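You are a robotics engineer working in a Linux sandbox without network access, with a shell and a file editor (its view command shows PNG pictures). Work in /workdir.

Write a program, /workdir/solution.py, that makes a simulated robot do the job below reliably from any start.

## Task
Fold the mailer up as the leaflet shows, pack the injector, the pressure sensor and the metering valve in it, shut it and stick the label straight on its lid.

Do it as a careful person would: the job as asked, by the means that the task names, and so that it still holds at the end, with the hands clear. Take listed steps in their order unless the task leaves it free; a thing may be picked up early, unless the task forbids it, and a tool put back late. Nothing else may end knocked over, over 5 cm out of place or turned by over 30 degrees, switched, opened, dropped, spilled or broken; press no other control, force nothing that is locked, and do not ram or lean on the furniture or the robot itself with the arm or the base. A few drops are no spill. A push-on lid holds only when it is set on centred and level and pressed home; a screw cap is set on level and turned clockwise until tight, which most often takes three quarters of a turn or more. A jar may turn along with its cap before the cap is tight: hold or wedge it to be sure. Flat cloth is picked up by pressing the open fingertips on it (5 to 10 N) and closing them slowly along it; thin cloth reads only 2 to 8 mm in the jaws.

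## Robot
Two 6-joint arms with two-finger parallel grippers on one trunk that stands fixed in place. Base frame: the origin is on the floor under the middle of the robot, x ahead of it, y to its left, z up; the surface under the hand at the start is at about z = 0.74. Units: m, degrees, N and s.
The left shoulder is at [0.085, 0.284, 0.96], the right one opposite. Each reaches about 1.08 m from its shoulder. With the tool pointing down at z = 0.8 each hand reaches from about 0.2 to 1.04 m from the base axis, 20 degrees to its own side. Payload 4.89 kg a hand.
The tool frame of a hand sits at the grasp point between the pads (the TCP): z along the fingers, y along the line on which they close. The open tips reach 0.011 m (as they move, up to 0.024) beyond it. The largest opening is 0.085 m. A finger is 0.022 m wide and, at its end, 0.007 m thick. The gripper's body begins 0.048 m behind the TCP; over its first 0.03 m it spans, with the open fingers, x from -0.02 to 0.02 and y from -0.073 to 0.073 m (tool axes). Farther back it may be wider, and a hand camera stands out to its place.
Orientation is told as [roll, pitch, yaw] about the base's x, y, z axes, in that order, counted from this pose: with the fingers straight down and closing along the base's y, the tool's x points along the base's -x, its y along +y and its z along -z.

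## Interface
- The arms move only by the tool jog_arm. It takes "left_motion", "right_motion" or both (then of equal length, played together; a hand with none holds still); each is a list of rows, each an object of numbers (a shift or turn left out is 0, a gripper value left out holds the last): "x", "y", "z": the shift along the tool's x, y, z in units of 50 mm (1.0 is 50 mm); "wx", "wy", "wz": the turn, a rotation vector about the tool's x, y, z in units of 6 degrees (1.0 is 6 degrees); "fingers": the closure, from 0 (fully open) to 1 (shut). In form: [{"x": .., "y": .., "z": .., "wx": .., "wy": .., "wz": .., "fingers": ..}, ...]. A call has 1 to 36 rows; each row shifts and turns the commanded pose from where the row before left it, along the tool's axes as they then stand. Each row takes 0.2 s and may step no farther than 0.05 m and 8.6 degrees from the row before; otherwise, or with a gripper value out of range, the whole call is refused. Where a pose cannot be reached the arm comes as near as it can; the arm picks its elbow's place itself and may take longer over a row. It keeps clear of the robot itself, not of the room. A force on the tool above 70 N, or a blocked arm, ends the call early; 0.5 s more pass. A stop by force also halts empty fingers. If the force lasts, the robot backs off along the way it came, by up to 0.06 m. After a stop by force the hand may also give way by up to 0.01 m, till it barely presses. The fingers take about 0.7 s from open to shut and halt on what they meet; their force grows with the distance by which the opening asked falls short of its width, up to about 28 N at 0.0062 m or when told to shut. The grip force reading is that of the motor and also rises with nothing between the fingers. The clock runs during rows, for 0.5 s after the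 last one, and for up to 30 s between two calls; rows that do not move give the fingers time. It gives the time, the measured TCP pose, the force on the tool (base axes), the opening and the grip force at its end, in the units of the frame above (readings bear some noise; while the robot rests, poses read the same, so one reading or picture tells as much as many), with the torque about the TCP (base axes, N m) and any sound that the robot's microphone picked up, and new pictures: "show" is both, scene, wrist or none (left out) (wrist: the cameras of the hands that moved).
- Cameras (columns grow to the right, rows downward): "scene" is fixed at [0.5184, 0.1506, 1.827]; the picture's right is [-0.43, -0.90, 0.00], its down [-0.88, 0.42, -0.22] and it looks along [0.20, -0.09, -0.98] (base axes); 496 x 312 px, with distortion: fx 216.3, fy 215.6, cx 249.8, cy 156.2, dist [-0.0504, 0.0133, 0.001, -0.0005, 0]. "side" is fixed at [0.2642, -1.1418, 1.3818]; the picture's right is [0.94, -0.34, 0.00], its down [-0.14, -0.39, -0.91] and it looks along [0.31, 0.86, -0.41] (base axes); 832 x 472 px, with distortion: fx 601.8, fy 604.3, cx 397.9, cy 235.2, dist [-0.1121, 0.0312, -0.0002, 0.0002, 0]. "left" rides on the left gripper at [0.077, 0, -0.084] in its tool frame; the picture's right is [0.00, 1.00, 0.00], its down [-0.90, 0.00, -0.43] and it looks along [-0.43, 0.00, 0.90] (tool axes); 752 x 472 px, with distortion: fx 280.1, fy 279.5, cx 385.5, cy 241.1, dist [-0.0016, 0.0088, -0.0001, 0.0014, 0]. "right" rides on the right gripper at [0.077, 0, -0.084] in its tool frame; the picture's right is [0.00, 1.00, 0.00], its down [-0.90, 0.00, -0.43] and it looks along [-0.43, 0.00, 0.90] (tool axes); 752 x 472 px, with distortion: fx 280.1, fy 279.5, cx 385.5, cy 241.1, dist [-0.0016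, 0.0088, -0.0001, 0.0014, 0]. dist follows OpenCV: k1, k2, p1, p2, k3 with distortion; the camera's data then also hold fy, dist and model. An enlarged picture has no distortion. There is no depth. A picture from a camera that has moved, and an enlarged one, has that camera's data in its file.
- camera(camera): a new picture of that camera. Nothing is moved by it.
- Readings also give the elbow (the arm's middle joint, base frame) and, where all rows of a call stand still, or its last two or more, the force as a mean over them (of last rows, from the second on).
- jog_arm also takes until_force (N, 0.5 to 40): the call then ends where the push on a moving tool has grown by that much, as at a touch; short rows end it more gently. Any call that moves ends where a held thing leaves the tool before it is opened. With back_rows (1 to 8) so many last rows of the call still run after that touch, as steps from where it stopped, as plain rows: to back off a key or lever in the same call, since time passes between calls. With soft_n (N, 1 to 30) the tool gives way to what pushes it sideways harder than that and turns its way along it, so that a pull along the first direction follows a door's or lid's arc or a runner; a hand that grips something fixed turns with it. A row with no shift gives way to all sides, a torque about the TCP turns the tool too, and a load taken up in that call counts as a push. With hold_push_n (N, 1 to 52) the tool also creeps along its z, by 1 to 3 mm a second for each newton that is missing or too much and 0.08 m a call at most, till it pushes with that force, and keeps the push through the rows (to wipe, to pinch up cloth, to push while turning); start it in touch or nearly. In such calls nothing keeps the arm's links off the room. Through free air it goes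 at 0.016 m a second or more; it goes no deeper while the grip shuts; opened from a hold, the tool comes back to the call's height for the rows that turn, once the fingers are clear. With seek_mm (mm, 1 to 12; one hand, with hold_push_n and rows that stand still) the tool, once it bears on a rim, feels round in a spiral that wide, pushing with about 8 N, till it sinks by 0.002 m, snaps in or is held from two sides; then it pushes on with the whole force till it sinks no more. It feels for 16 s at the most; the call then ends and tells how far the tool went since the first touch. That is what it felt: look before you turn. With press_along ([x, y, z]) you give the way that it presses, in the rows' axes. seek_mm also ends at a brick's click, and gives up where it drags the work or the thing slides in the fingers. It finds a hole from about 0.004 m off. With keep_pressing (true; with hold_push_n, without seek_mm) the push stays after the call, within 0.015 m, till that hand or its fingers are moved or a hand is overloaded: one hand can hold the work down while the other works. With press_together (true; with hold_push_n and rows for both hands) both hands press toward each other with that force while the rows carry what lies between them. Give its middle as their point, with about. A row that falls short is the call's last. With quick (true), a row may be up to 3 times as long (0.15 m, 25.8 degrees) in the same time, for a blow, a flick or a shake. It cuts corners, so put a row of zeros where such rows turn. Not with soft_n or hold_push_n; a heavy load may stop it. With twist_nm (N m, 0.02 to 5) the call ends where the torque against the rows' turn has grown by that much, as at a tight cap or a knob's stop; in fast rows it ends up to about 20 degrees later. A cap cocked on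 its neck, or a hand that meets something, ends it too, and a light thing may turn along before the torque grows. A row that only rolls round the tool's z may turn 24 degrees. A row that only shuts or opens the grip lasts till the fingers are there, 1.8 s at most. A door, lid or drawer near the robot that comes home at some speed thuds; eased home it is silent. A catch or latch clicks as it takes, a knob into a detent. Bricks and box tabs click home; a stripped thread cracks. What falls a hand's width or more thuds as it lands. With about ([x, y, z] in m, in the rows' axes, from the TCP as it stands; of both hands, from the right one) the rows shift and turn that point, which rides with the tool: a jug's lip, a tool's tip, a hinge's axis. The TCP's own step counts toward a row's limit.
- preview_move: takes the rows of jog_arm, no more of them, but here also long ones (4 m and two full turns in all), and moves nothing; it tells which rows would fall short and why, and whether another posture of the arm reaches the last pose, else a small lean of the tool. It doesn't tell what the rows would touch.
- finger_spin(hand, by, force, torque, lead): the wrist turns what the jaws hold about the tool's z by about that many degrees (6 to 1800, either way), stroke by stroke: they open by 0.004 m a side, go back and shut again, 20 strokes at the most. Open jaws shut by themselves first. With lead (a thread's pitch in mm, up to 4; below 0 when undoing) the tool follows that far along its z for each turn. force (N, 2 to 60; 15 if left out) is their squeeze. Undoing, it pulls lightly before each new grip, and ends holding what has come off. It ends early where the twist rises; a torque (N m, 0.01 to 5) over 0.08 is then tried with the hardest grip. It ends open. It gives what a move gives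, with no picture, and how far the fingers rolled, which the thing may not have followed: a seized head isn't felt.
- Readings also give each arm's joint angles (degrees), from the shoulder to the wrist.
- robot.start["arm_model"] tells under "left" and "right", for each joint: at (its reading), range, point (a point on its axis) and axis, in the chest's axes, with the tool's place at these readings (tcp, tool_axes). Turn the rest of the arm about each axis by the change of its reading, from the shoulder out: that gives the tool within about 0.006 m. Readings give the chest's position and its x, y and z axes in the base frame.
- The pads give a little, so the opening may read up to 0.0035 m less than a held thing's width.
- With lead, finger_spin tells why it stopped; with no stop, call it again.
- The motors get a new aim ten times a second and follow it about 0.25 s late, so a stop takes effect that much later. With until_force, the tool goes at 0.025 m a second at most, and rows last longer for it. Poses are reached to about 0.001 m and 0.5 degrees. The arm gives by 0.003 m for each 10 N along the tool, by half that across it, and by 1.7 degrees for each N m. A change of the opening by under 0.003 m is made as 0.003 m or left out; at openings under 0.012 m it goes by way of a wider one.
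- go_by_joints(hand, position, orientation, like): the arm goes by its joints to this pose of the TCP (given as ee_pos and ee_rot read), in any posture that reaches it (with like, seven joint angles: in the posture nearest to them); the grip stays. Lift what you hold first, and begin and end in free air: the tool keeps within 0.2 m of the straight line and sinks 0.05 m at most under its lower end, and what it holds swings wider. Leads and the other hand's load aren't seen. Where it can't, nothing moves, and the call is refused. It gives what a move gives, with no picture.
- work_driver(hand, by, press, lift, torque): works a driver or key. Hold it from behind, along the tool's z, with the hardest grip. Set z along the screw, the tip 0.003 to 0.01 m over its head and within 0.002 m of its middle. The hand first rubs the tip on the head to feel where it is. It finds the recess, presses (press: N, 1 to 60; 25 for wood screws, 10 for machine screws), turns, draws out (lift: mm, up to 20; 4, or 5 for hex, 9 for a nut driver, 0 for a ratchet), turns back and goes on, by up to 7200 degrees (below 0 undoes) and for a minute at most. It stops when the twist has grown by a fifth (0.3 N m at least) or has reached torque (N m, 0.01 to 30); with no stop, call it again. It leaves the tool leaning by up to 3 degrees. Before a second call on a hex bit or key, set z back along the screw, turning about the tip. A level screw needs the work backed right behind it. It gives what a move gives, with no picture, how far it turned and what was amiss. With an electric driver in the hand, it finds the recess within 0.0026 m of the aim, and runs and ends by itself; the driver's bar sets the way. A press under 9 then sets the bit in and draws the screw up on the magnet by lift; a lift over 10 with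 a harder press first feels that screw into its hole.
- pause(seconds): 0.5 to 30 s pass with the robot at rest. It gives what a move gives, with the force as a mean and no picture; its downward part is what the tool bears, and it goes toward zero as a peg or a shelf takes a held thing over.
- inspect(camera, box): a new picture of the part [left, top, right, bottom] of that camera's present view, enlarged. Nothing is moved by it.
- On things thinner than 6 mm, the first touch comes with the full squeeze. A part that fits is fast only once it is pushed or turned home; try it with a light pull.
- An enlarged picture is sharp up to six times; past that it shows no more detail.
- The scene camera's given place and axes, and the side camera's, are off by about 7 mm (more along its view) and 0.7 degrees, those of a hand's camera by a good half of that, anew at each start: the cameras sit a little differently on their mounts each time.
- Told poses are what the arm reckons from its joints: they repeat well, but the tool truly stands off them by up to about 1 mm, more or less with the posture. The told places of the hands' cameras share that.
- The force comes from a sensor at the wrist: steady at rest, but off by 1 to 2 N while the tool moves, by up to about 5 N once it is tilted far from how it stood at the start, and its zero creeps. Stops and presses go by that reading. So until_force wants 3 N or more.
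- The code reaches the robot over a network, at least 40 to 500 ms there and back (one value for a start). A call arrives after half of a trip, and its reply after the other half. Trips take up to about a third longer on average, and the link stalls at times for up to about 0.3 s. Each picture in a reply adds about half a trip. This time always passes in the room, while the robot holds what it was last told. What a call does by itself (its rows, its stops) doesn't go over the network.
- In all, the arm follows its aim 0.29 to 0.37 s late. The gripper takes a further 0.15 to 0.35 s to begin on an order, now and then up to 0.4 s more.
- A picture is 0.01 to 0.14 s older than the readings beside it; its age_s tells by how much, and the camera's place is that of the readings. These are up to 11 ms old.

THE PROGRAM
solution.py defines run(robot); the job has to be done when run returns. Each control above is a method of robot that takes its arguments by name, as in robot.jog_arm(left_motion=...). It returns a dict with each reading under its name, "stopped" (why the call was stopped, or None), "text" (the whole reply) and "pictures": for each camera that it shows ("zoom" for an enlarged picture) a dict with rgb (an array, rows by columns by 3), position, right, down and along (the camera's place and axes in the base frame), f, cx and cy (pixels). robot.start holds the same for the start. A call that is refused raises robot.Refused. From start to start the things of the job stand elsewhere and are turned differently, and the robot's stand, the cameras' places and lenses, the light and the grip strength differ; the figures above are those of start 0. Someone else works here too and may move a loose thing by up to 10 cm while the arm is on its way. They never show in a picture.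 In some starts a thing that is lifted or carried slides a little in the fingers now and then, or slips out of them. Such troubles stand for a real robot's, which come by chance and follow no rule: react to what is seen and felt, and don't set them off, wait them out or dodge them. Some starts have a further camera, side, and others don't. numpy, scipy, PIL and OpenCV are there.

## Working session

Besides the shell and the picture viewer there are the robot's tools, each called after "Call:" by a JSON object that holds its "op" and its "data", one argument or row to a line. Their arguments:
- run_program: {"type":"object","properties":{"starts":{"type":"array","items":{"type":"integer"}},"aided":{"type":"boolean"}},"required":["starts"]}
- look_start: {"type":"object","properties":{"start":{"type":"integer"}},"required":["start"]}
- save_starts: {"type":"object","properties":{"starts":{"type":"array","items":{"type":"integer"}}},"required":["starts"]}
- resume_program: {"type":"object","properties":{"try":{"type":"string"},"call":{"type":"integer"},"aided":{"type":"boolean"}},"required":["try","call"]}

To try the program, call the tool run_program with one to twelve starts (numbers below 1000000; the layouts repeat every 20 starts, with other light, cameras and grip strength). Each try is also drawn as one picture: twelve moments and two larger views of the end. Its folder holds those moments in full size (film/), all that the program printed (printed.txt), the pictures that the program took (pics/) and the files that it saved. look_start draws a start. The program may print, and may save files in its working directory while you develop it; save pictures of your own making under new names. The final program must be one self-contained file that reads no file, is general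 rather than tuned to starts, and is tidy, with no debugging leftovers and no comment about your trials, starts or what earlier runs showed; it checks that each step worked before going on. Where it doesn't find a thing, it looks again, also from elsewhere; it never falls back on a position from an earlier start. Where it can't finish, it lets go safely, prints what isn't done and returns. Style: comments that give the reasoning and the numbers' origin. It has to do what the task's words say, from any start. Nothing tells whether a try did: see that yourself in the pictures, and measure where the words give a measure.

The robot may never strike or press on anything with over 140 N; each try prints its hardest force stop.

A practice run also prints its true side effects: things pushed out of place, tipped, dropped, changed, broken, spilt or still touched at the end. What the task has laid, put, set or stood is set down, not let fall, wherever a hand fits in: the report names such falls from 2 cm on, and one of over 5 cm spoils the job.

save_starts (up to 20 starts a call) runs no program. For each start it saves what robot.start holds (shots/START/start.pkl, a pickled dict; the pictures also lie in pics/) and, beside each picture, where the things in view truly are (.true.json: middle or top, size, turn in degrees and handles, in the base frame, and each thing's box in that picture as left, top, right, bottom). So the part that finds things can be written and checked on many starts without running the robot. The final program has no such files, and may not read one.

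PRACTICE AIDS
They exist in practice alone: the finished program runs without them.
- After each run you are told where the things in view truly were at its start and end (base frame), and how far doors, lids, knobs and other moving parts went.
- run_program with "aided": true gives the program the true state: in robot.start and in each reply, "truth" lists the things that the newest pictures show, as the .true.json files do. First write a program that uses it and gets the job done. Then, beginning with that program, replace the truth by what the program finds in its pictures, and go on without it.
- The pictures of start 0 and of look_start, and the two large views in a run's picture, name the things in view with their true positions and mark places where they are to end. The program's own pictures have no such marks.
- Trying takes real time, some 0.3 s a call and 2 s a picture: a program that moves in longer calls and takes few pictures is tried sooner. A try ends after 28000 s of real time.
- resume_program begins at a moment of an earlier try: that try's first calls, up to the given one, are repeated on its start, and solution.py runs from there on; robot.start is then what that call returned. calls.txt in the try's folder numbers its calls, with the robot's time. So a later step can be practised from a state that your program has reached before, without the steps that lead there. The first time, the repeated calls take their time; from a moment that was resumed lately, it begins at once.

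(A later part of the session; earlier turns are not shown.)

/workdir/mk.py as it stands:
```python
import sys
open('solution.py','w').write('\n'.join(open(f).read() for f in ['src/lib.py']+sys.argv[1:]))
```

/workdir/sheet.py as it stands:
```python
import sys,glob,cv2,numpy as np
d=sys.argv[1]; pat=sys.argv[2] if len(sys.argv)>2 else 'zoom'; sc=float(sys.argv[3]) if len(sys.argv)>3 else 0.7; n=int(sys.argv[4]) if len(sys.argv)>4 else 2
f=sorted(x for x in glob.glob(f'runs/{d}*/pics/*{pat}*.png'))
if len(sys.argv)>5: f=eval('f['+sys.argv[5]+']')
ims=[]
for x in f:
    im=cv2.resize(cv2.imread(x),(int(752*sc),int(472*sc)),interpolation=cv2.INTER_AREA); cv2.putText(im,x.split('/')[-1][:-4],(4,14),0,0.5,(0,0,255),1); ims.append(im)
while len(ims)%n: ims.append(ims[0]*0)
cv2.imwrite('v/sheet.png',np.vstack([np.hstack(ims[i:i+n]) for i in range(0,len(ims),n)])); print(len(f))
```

```bash
cd /workdir; cat src/lib.py src/box.py src/walls.py src/roll.py src/r1.py src/r2.py
```

```text
import math, pickle
import numpy as np, cv2
from scipy.spatial.transform import Rotation as Rot

DOWN = np.diag([-1.0, 1.0, -1.0])

def rot(axis, deg):
    a = np.asarray({'x': (1, 0, 0), 'y': (0, 1, 0), 'z': (0, 0, 1)}[axis] if isinstance(axis, str) else axis, float)
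    return Rot.from_rotvec(a / np.linalg.norm(a) * math.radians(deg)).as_matrix()

def from_rpy(r, p, y):
    return rot('z', y) @ rot('y', p) @ rot('x', r) @ DOWN

def to_rpy(R):
    return Rot.from_matrix(R @ DOWN.T).as_euler('xyz', degrees=True)

def V(*a):
    return np.array(a, float)

class Rig:
    def __init__(s, robot):
        s.robot = robot
        s.last = robot.start
        s.cmd = {h: s.pose(h) for h in ('left', 'right')}
        s.truth = {}
        s.note(robot.start)
    def note(s, r):
        for t in r.get('truth') or []:
            s.truth[t['name']] = t
    def pose(s, h):
        return V(*s.last[h + '_ee_pos']), from_rpy(*s.last[h + '_ee_rot'])
    def force(s, h):
        return V(*s.last[h + '_contact_force'])
    def gap(s, h):
        return s.last[h + '_finger_gap']
    def sync(s, h):
        s.cmd[h] = s.pose(h)
    def move(s, left=None, right=None, step=0.04, turn=8.0, **kw):
        """paths: lists of (p, R, closure) with None for 'as before'"""
        paths = {h: p for h, p in (('left', left), ('right', right)) if p is not None}
        n = max(len(p) for p in paths.values())
        rows = {h: [] for h in paths}
        cur = {h: s.cmd[h] for h in paths}
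        for i in range(n):
            seg, k = {}, 1
            for h, path in paths.items():
                w = tuple(path[i]) + (None,) * 3 if i < len(path) else (None,) * 3
                p0, R0 = cur[h]
                p1 = p0 if w[0] is None else np.asarray(w[0], float)
                R1 = R0 if w[1] is None else w[1]
                rv = Rot.from_matrix(R0.T @ R1).as_rotvec()
                k = max(k, math.ceil(np.linalg.norm(p1 - p0) / step - 1e-6), math.ceil(np.degrees(np.linalg.norm(rv)) / turn - 1e-6))
                seg[h] = (p0, R0, p1, rv, w[2]); cur[h] = (p1, R1)
            for h, (p0, R0, p1, rv, g) in seg.items():
                for j in range(k):
                    R = R0 @ Rot.from_rotvec(rv * j / k).as_matrix()
                    d = R.T @ (p1 - p0) / k / 0.05
                    w = np.degrees(rv) / k / 6
                    row = dict(zip(('x', 'y', 'z', 'wx', 'wy', 'wz'), map(float, np.r_[d, w])))
                    if g is not None:
                        row['fingers'] = float(g)
                    rows[h].append(row)
        N = len(next(iter(rows.values())))
        for a in range(0, N, 36):
            r = s.robot.jog_arm(**{h + '_motion': rows[h][a:a + 36] for h in rows}, **kw)
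            s.last = r; s.note(r)
            extra = [l[:200] for l in r['text'].split('\n') if not l.startswith(('left_', 'right_', 'chest', 'clock', 'left joints', 'right joints'))]
            if extra: print('   >>', extra)
            elif r['stopped']: print('   >>', r['stopped'])
            if r['stopped']:
                for h in paths: s.sync(h)
                return r
        s.cmd.update(cur)
        return r
    def say(s, tag='', hands=('left', 'right')):
        r = s.last
        out = f"[{tag}] t={r['clock']}"
        for h in ([hands] if isinstance(hands, str) else hands):
            e = (s.pose(h)[0] - s.cmd[h][0]) * 1000
            out += f" | {h[0].upper()} {r[h+'_ee_pos']} {r[h+'_ee_rot']} e={np.round(e,1).tolist()} F={r[h+'_contact_force']} g={r[h+'_finger_gap']}"
        if r['stopped']: out += ' STOP: ' + str(r['stopped'])[:70]
        extra = [l for l in r['text'].split('\n') if not l.startswith(('left_', 'right_', 'chest', 'clock', 'left joints', 'right joints', 'stopped'))]
        print(out, extra if extra else '')
    def angles(s, r=None):
        r = r or s.last
        print('   ang:', {t['name'][7:]: t['now'] for t in r.get('truth') or [] if abs(t.get('now', 0)) > 0.9}, [(t['centre'], t['yaw'], t['tilt']) for t in r.get('truth') or [] if t['name'] == 'mailer'])

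SHUT, PAD_X, PAD_Y = 1.0, 11.0, 6.7
def sind(a): return math.sin(math.radians(a))
def cosd(a): return math.cos(math.radians(a))
def reach_of_tips(gap):
    return 10.5 + math.sqrt(57.5 ** 2 - (gap / 2 - 5.7) ** 2) - 44

def tool(az=0, lean=0, spin=0):
    """tool axes in the box frame; az: where the wrist leans to (0 right, 90 back)"""
    return rot(V(-sind(az), cosd(az), 0), lean) @ rot('z', 90 + spin) @ DOWN

class Frame:
    def __init__(s, xy, yaw, z=0.74):
        s.o, s.yaw, s.B = V(xy[0], xy[1], z), yaw, rot('z', yaw)
    def world(s, p):
        return s.o + s.B @ np.asarray(p, float) / 1000
    def local(s, p):
        return s.B.T @ (np.asarray(p, float) - s.o) * 1000
    def at(s, p, T, gap=0.0, on=None, finger=None):
        """finger: a direction that picks the one finger whose tip is meant"""
        p = np.asarray(p, float)
        half = PAD_Y + gap / 2 if finger is None else PAD_Y / 2
        if on is not None:
            n = np.asarray(on, float)
            p = p + n * (PAD_X * abs(n @ T[:, 0]) + half * abs(n @ T[:, 1]))
        if finger is not None:
            p = p - T[:, 1] * np.sign(T[:, 1] @ np.asarray(finger, float)) * (gap + PAD_Y) / 2
        return s.world(p - T[:, 2] * reach_of_tips(gap)), s.B @ T, 1 - gap / 85
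UP = V(0, 0, 1)
def truth_frame(g):
    t = g.truth['mailer']
    return Frame(t['centre'], t['yaw'])
def dbg(g, tag, az=30, el=25, pic=1, **kw):
    r = g.last
    short = lambda n: ''.join(w[0] for w in n.split()[1:]) if n.count(' ') > 1 else n[7:]
    ang = ' '.join(f"{short(t['name'])}={t['now']:.0f}" for t in r.get('truth') or [] if abs(t.get('now', 0)) > 1.5)
    box = [f"({t['centre'][0]:.3f} {t['centre'][1]:.3f} {t['yaw']} t{t['tilt']})" for t in r.get('truth') or [] if t['name'] == 'mailer']
    hands = ' '.join(f"{h[0].upper()} F{np.round(g.force(h)).astype(int).tolist()} e{np.linalg.norm(g.pose(h)[0] - g.cmd[h][0]) * 1000:.0f} g{g.gap(h) * 1000:.0f}" for h in ('left', 'right'))
    print(f"[{tag}] t={r['clock']:.0f} {ang} {''.join(box)} {hands}")
    if 'SIM' in globals():
        g.robot.contacts()
        if pic: g.robot.shot(tag, az, el, **kw)
    elif pic == 2:
        c = g.side = getattr(g, 'side', None) or (g.robot.start.get('pictures') or {}).get('side') or g.robot.camera(camera='side')['pictures']['side']
        b = truth_frame(g); p = b.world(kw.get('at', (0, 0, 50))) - V(*c['position']); z = p @ c['along']
        x, y, w = c['f'] * (p @ c['right']) / z + c['cx'], c['f'] * (p @ c['down']) / z + c['cy'], kw.get('span', 0.5) / z * c['f'] / 2
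        g.robot.inspect(camera='side', box=[int(x - w), int(y - w * 0.63), int(x + w), int(y + w * 0.63)])
def save(g, name):
    if 'SIM' in globals(): g.robot.save(name)

HAND = {1: 'right', -1: 'left'}
def long_wall(side, angle, r, u):
    """point on the outer face of a long wall (side +1 back, -1 front) and that face's normal"""
    d, n = V(0, side * cosd(angle), sind(angle)), V(0, side * sind(angle), -cosd(angle))
    return V(u, side * 49.2, 1.45) + r * d + 1.45 * n, n

def sided(s, az, lean, spin=0):
    return tool(az if s > 0 else 180 - az, lean, s * spin)

def park(b, s):
    return b.at((s * 170, -40, 190), sided(s, 0, 15))

def back_wall(g, b, edge):
    TR, TL, TB = tool(-90, 40), tool(180, 52), tool(160, 50, 4)
    tilt = 12
    def over(a, up=0):
        n = V(0, -sind(a), cosd(a))
        return b.at(V(-20, edge, 0) + (edge + 78) * V(0, -cosd(a), -sind(a)) + (2.9 + up) * n, TR, on=n)
    def scoop(u, z):
        return b.at((u, 211, z), TL, 85, on=UP, finger=-UP)
    g.move(right=[over(0, 110), over(0, 10)], left=[scoop(-115, 110), scoop(-115, 3)])
    g.move(right=[over(0)] + [over(a) for a in range(3, tilt + 1, 3)]); dbg(g, 'tilt', pic=0)
    g.move(left=[scoop(-72, 3)])
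    TH = tool(-90, 58)
    g.move(right=[over(a) for a in range(tilt - 3, -1, -3)] + [over(0, 20), b.at((-20, 0, 25), TH, on=UP), b.at((-20, 0, 8), TH, on=UP)]); dbg(g, 'rest', pic=0)
    g.move(right=[b.at((-20, 0, -4), TH, on=UP)], step=0.004); dbg(g, 'held', pic=2)
    def lift(a, r=163, T=TL):
        p, n = long_wall(1, a, r, -72)
        return b.at(p + n * 16 * cosd(a), T, 85, on=n, finger=-UP)
    def push(a, r, u=-70, T=TB):
        p, n = long_wall(1, a, r, u)
        return b.at(p, T, on=n)
    g.move(left=[lift(a) for a in (15, 30, 45, 60, 75)] + [lift(90, 163, TB)]); dbg(g, '90', pic=0)
    g.move(left=[lift(92, 95, TB), (None, None, SHUT)]); dbg(g, 'shut', pic=0)
    g.move(left=[push(94, 42)] + [push(a, 42) for a in (105, 120, 130, 140, 146)]); dbg(g, '146', pic=2)
    g.move(left=[push(a, 42) for a in (130, 110, 90, 72)] + [push(66, 42), push(66, 55, -175), b.at((-175, -10, 110), sided(-1, 0, 35))])
    g.move(right=[b.at((-20, 0, 15), TH, on=UP), b.at((20, -130, 70), tool(-90, 50))]); dbg(g, 'off', pic=0)

def hold(g, b, s, u, v=18, lean=10, force=40):
    T, h = tool(-90, lean), HAND[s]
    g.move(**{h: [b.at((s * u, v, 110), T, 85, on=UP), b.at((s * u, v, 8), T, 85, on=UP)]})
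    g.move(**{h: [b.at((s * u, v, -4), T, 85, on=UP)]}, step=0.004)
    g.move(**{h: [()] * 5}, hold_push_n=force, press_along=(g.cmd[h][1].T @ -UP).tolist(), keep_pressing=True)

def unhold(g, b, s):
    h = HAND[s]
    g.sync(h)
    p, R = g.cmd[h]
    g.move(**{h: [(p + V(0, 0, 0.025),), ()]}, step=0.01)
    g.sync(h)
    g.move(**{h: [(p + V(0, 0, 0.11),), park(b, s)]})

def drag(g, b, to):
    T = tool()
    W = lambda f, s, z: (f.at((s * 185, 25, z), T)[0], DOWN, 1)
    g.move(left=[W(b, -1, 120), W(b, -1, 8)], right=[W(b, 1, 120), W(b, 1, 8)])
    g.move(left=[W(b, -1, -3)], right=[W(b, 1, -3)], step=0.003)
    n = max(2, int(np.linalg.norm(to.o - b.o) / 0.006), int(abs(to.yaw - b.yaw) / 2))
    fs = [Frame(b.o + (to.o - b.o) * k, b.yaw + (to.yaw - b.yaw) * k) for k in np.linspace(0, 1, n + 1)[1:]]
    g.move(left=[W(f, -1, -3) for f in fs], right=[W(f, 1, -3) for f in fs]); dbg(g, 'dragged', pic=0)
    g.move(left=[W(to, -1, 10), W(to, -1, 120)], right=[W(to, 1, 10), W(to, 1, 120)])

def front_wall(g, b):
    hold(g, b, -1, 60)
    def push(a, lean, r=40):
        p, n = long_wall(-1, a, r, 20)
        return b.at(p, tool(-90, lean), on=n)
    T = tool(-90, 55)
    g.move(right=[b.at((20, -135, -25), T), b.at((20, -86, -25), T)] + [push(a, 55) for a in (0, 20, 40, 60, 80)] +
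           [push(100, 45), push(120, 35), push(135, 30, 42), push(146, 30, 44)]); dbg(g, 'front')
    g.move(right=[push(a, 30, 42) for a in (125, 100, 75)] + [b.at((20, -95, 70), tool(-90, 30))]); dbg(g, 'front off', pic=0)

def ear_point(s, side, wall, fold, rho=30, h=16):
    hinge, n = long_wall(side, wall, h, s * 100.2)
    e, m = V(s, 0, 0) * cosd(fold) - n * sind(fold), V(s, 0, 0) * sind(fold) + n * cosd(fold)
    return hinge - 1.45 * n + rho * e + 1.45 * m, m

def ears(g, b, s):
    h = HAND[s]
    def at(side, wall, fold, az, lean, off=0):
        p, m = ear_point(s, side, wall, fold, rho=32, h=14)
        return b.at(p + m * off, sided(s, az, lean), on=m)
    T = sided(s, -70, 28)
    g.move(**{h: [b.at((s * 135, -105, 90), T), b.at((s * 134, -80, 15), T)] +
              [at(-1, *w) for w in ((78, 10, -70, 28), (78, 40, -45, 30), (76, 70, -20, 30), (74, 100, 0, 28), (71, 130, 10, 18), (67, 155, 20, 8), (62, 175, 0, 0))]}); dbg(g, 'front ear', 60 * s + 180, 50, at=(s * 90, 0, 30), span=0.3)
    g.move(**{h: [at(-1, 76, 150, 0, 0, 8), b.at((s * 70, -15, 75), tool())]})
    T0 = sided(s, 10, 48)
    g.move(**{h: [b.at((s * 170, 0, 75), T0), b.at((s * 170, 88, 40), T0), b.at((s * 132, 84, 16), T0)] +
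              [at(1, *w) for w in ((76, 10, 10, 48), (76, 40, 5, 46), (74, 70, -10, 40), (72, 100, -30, 30), (69, 130, -50, 20), (65, 155, -70, 15), (60, 175, -70, 15))]}); dbg(g, 'back ear', 60 * s, 50, at=(s * 90, 0, 30), span=0.3)
    g.move(**{h: [at(1, 74, 150, -70, 15, 8), b.at((s * 70, 10, 85), sided(s, -70, 15))]}); dbg(g, 'ears done', pic=2)


def flap_point(s, outer, bend, rho, v=0):
    """point on the outside face of the inner end wall, and that face's normal"""
    d = lambda a: V(s * cosd(a), 0, sind(a))
    n = -d(outer + bend + 90)
    return V(s * 103.6, v, 1.45) + 53.1 * d(outer) + 6.6 * d(outer + bend / 2) + rho * d(outer + bend) + 1.45 * n, n

def roll(g, b, s, edge):
    h = HAND[s]
    view = dict(az=10 * s, el=15, at=(s * 100, 0, 50), span=0.3)
    def at(outer, bend, rho, v, az, lean, gap=0):
        p, n = flap_point(s, outer, bend, rho, v)
        return b.at(p, sided(s, az, lean), gap, on=n, finger=V(-s, 0, 0) if gap else None)
    T = sided(s, -90, 58)
    u = s * 192
    edge = (edge - b.world((u, 0, 0))[0]) * 1000 / b.B[0, 1]
    g.move(**{h: [b.at((u, -120, 110), T), b.at((u, -100, -20), T), b.at((u, edge - 12, -20), T), b.at((u, edge - 12, 0), T), b.at((u - s * 2, edge - 14, 20), T)]}); dbg(g, 'under', **view)
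    g.move(**{h: [at(35, 0, 30, -26, -80, 58), at(50, 0, 30, -28, -60, 56), at(65, 0, 32, -26, -40, 50), at(80, 0, 36, -14, -20, 42), at(97, 10, 38, 0, 0, 32), at(102, 25, 38, 0, 0, 25)]}); dbg(g, 'up', **view)
    def jaws(u, z, gap, lean):
        """inner finger's pad face ends at (u, z)"""
        T = sided(s, 0, lean)
        return b.at(V(s * u, 0, z) + T[:, 1] * np.sign(T[0, 1]) * s * gap / 2, T, gap)
    g.move(**{h: [jaws(66, 84, 0, 22), jaws(66, 84, 62, 22), (), ()]}); dbg(g, 'opened', **view)
    g.move(**{h: [jaws(57, 74, 62, 20), jaws(52, 65, 62, 20)]}); dbg(g, 'bent', **view)
    for u, z, gap, lean in ((58, 61, 52, 20), (64, 57, 44, 18)):
        g.move(**{h: [jaws(u, z, gap, lean), (), ()]}); dbg(g, f'back {gap}', **view)
    g.move(**{h: [jaws(63, 48, 44, 10), jaws(62, 38, 44, 0)]}); dbg(g, 'down', pic=2, **view)
    for gap, z in ((34, 28), (24, 22), (14, 20)):
        g.move(**{h: [jaws(106.5 - gap, z, gap, 0), (), ()]}); dbg(g, f'gap {gap}', **view)
    g.move(**{h: [jaws(100.3, 20, 0, 0), (), ()]}); dbg(g, 'pinch', pic=2, **view)

def run(robot):
    g = Rig(robot)
    drag(g, truth_frame(g), Frame((0.618, -0.03), -90))
    back_wall(g, truth_frame(g), -15)
    front_wall(g, truth_frame(g))
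    save(g, 'walls')
    ears(g, truth_frame(g), 1)
    unhold(g, truth_frame(g), -1)
    hold(g, truth_frame(g), 1, 100)
    ears(g, truth_frame(g), -1)
    save(g, 'ears')

def run(robot):
    g = Rig(robot)
    g.note(robot.camera(camera='scene'))
    b = truth_frame(g)
    g.move(left=[park(b, -1)])
    unhold(g, b, 1)
    drag(g, b, Frame((EDGE + 0.002, b.o[1]), -91))
    b = truth_frame(g)
    g.move(right=[park(b, 1)])
    hold(g, b, -1, 100); dbg(g, 'held', pic=0)
    b = truth_frame(g)
    roll(g, b, 1, EDGE)
    save(g, 'pinch')
EDGE = 0.603
```

```bash
cd /workdir; python3 mk.py src/box.py src/walls.py src/roll.py src/r2.py; tail -15 solution.py
```

```text
def run(robot):
    g = Rig(robot)
    g.note(robot.camera(camera='scene'))
    b = truth_frame(g)
    g.move(left=[park(b, -1)])
    unhold(g, b, 1)
    drag(g, b, Frame((EDGE + 0.002, b.o[1]), -91))
    b = truth_frame(g)
    g.move(right=[park(b, 1)])
    hold(g, b, -1, 100); dbg(g, 'held', pic=0)
    b = truth_frame(g)
    roll(g, b, 1, EDGE)
    save(g, 'pinch')
EDGE = 0.603
```

Call:
{"op": "resume_program", "data": {
  "try": "016_start14",
  "call": 33,
  "aided": true
}}

```text
start 14: the program ran to its end; ended at 122 s after 26 calls; force stops 0; side effects: wp box is still touched; wp box right side is still touched; wp box right inner is still touched; wp box left side is still touched; picture: runs/019_start14/film.png
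truly, at the start (base frame, m): mailer middle [0.715, -0.007, 0.741], turned -85.0 degrees; injector middle [0.649, 0.325, 0.75], turned -84.0 degrees; mailer inside top [0.719, -0.007, 0.743], turned -85.0 degrees; pressure sensor middle [0.802, 0.307, 0.752], turned -74.0 degrees; metering valve middle [0.89, 0.216, 0.751], turned -115.0 degrees; label middle [0.722, -0.403, 0.816], turned -114.0 degrees; mailer right front ear middle [0.651, -0.134, 0.741], turned to -0.0 degrees (shut 90.0, open 0.0); mailer right inner wall middle [0.73, -0.195, 0.741], turned to 0.0 degrees (shut 90.0, open 0.0); mailer right wall top middle [0.728, -0.167, 0.741], turned to 0.0 degrees (shut 90.0, open 0.0); mailer right outer wall middle [0.725, -0.137, 0.741], turned to -0.0 degrees (shut 90.0, open 0.0); mailer front wall middle [0.64, -0.013, 0.741], turned to 0.0 degrees (shut 90.0, open 0.0); mailer right back ear middle [0.798, -0.122, 0.741], turned to 0.0 degrees (shut 90.0, open 0.0); label feeder middle [0.77, -0.424, 0.777], turned -114.0 degrees; mailer left inner wall middle [0.7, 0.181, 0.741], turned to 0.0 degrees (shut 90.0, open 0.0); mailer left wall top middle [0.702, 0.152, 0.741], turned to -0.0 degrees (shut 90.0, open 0.0); mailer left outer wall middle [0.704, 0.122, 0.741], turned to -0.0 degrees (shut 90.0, open 0.0)
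truly, at the end (base frame, m): mailer middle [0.612, -0.034, 0.741], turned -90.0 degrees; injector middle [0.649, 0.325, 0.75], turned -84.0 degrees; mailer inside top [0.616, -0.034, 0.743], turned -90.0 degrees; pressure sensor middle [0.802, 0.307, 0.752], turned -74.0 degrees; metering valve middle [0.89, 0.216, 0.751], turned -115.0 degrees; label middle [0.722, -0.403, 0.816], turned -114.0 degrees; mailer right wall top middle [0.612, -0.127, 0.797], turned to 7.2 degrees (shut 90.0, open 0.0); mailer right inner wall middle [0.612, -0.104, 0.788], turned to 102.7 degrees (shut 90.0, open 0.0); mailer left back ear middle [0.658, 0.068, 0.774], turned to 86.6 degrees (shut 90.0, open 0.0); mailer left outer wall middle [0.612, 0.096, 0.741], turned to -0.0 degrees (shut 90.0, open 0.0); mailer right outer wall middle [0.613, -0.133, 0.768], turned to 99.5 degrees (shut 90.0, open 0.0); mailer right back ear middle [0.659, -0.127, 0.773], turned to 108.4 degrees (shut 90.0, open 0.0); mailer right front ear middle [0.564, -0.128, 0.774], turned to 105.2 degrees (shut 90.0, open 0.0); mailer left wall top middle [0.612, 0.126, 0.741], turned to 0.4 degrees (shut 90.0, open 0.0); mailer left front ear middle [0.564, 0.067, 0.774], turned to 89.0 degrees (shut 90.0, open 0.0); mailer left inner wall middle [0.612, 0.155, 0.742], turned to 0.0 degrees (shut 90.0, open 0.0)
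truly, parts that move: mailer right front ear turns from 90 (shut) to 0 (open) degrees: -0 at the start, -0 to 132.5 on the way, 105.2 at the end; mailer right inner wall turns from 90 (shut) to 0 (open) degrees: 0 at the start, 0 to 102.7 on the way, 102.7 at the end; mailer right wall top turns from 90 (shut) to 0 (open) degrees: 0 at the start, -0.1 to 60.4 on the way, 7.2 at the end; mailer right outer wall turns from 90 (shut) to 0 (open) degrees: -0 at the start, -0 to 109.1 on the way, 99.5 at the end; mailer front wall turns from 90 (shut) to 0 (open) degrees: 0 at the start, 0 to 53.7 on the way, 53.7 at the end; mailer right back ear turns from 90 (shut) to 0 (open) degrees: 0 at the start, 0 to 138 on the way, 108.4 at the end; mailer left inner wall turns from 90 (shut) to 0 (open) degrees: 0 at the start, 0 to 0.1 on the way, 0 at the end; mailer left wall top turns from 90 (shut) to 0 (open) degrees: -0 at the start, -0.1 to 0.4 on the way, 0.4 at the end
[dragged] t=89 lbe=87 rbe=92 rfe=89 lfe=89 (0.612 -0.032 -90.0 t0) L F[5, 1, 11] e6 g0 R F[5, 0, 13] e7 g0
[held] t=98 lbe=87 lfe=89 bw=59 fw=54 rfe=89 (0.611 -0.032 -90.0 t0) L F[-10, 6, 41] e6 g86 R F[0, 0, 0] e0 g0
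[under] t=102 lbe=87 riw=4 rwt=6 lfe=89 row=27 rfe=89 bw=59 (0.612 -0.032 -90.0 t0) L F[-9, 4, 40] e6 g86 R F[-1, 0, 0] e0 g0
[up] t=107 riw=11 lbe=87 rwt=12 lfe=89 row=103 rbe=118 rfe=112 (0.612 -0.032 -90.0 t0) L F[-9, 4, 40] e6 g86 R F[0, -1, 2] e1 g0
[opened] t=109 lbe=87 riw=11 rwt=15 row=107 lfe=89 rfe=127 rbe=134 (0.612 -0.032 -90.0 t0) L F[-9, 4, 40] e6 g86 R F[1, -1, 1] e1 g62
[bent] t=110 rwt=42 riw=13 lbe=87 row=109 rfe=132 rbe=138 lfe=89 (0.612 -0.032 -90.0 t0) L F[-8, 4, 40] e6 g86 R F[0, -1, 2] e1 g62
[back 52] t=112 rwt=51 riw=13 lbe=87 row=106 rfe=125 rbe=128 lfe=89 (0.612 -0.032 -90.0 t0) L F[-8, 4, 40] e6 g86 R F[-1, 0, 2] e1 g53
[back 44] t=113 rwt=60 riw=15 lbe=87 row=101 rbe=114 rfe=114 lfe=89 (0.612 -0.032 -90.0 t0) L F[-8, 4, 40] e6 g86 R F[0, 2, 4] e2 g45
[down] t=114 rwt=39 riw=59 lbe=87 row=106 rfe=117 rbe=124 lfe=89 (0.612 -0.032 -90.0 t0) L F[-8, 3, 40] e6 g86 R F[-4, 6, 16] e7 g48
[gap 34] t=117 rwt=30 riw=72 lbe=87 row=106 rfe=117 rbe=123 lfe=89 (0.612 -0.032 -90.0 t0) L F[-6, 2, 39] e6 g86 R F[-8, 14, 36] e18 g39
[gap 24] t=119 rwt=19 riw=84 lbe=87 row=105 rbe=119 rfe=114 lfe=89 (0.612 -0.033 -90.0 t0) L F[-6, 2, 38] e6 g86 R F[-9, 28, 50] e26 g32
[gap 14] t=120 rwt=9 riw=97 lbe=87 row=102 rbe=113 rfe=109 lfe=89 (0.612 -0.033 -90.0 t0) L F[-4, 1, 38] e6 g86 R F[-11, 32, 57] e30 g28
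[pinch] t=122 rwt=8 riw=102 lbe=87 row=100 rbe=109 rfe=106 lfe=89 (0.612 -0.034 -90.0 t0) L F[-5, 2, 40] e6 g86 R F[-12, 29, 58] e30 g27
```

```bash
cd /workdir; python3 sheet.py 019 zoom 1.0 2; ls runs/019_start14/film runs/019_start14/pics
```

```text
3
runs/019_start14/film:
00_78s.png
01_78s.png
02_84s.png
03_84s.png
04_89s.png
05_94s.png
06_103s.png
07_109s.png
08_115s.png
09_115s.png
10_122s.png
11_122s.png

runs/019_start14/pics:
047_zoom.json
047_zoom.png
048_scene.json
048_scene.png
072_side.json
072_side.png
073_zoom.json
073_zoom.png
080_zoom.json
080_zoom.png
```

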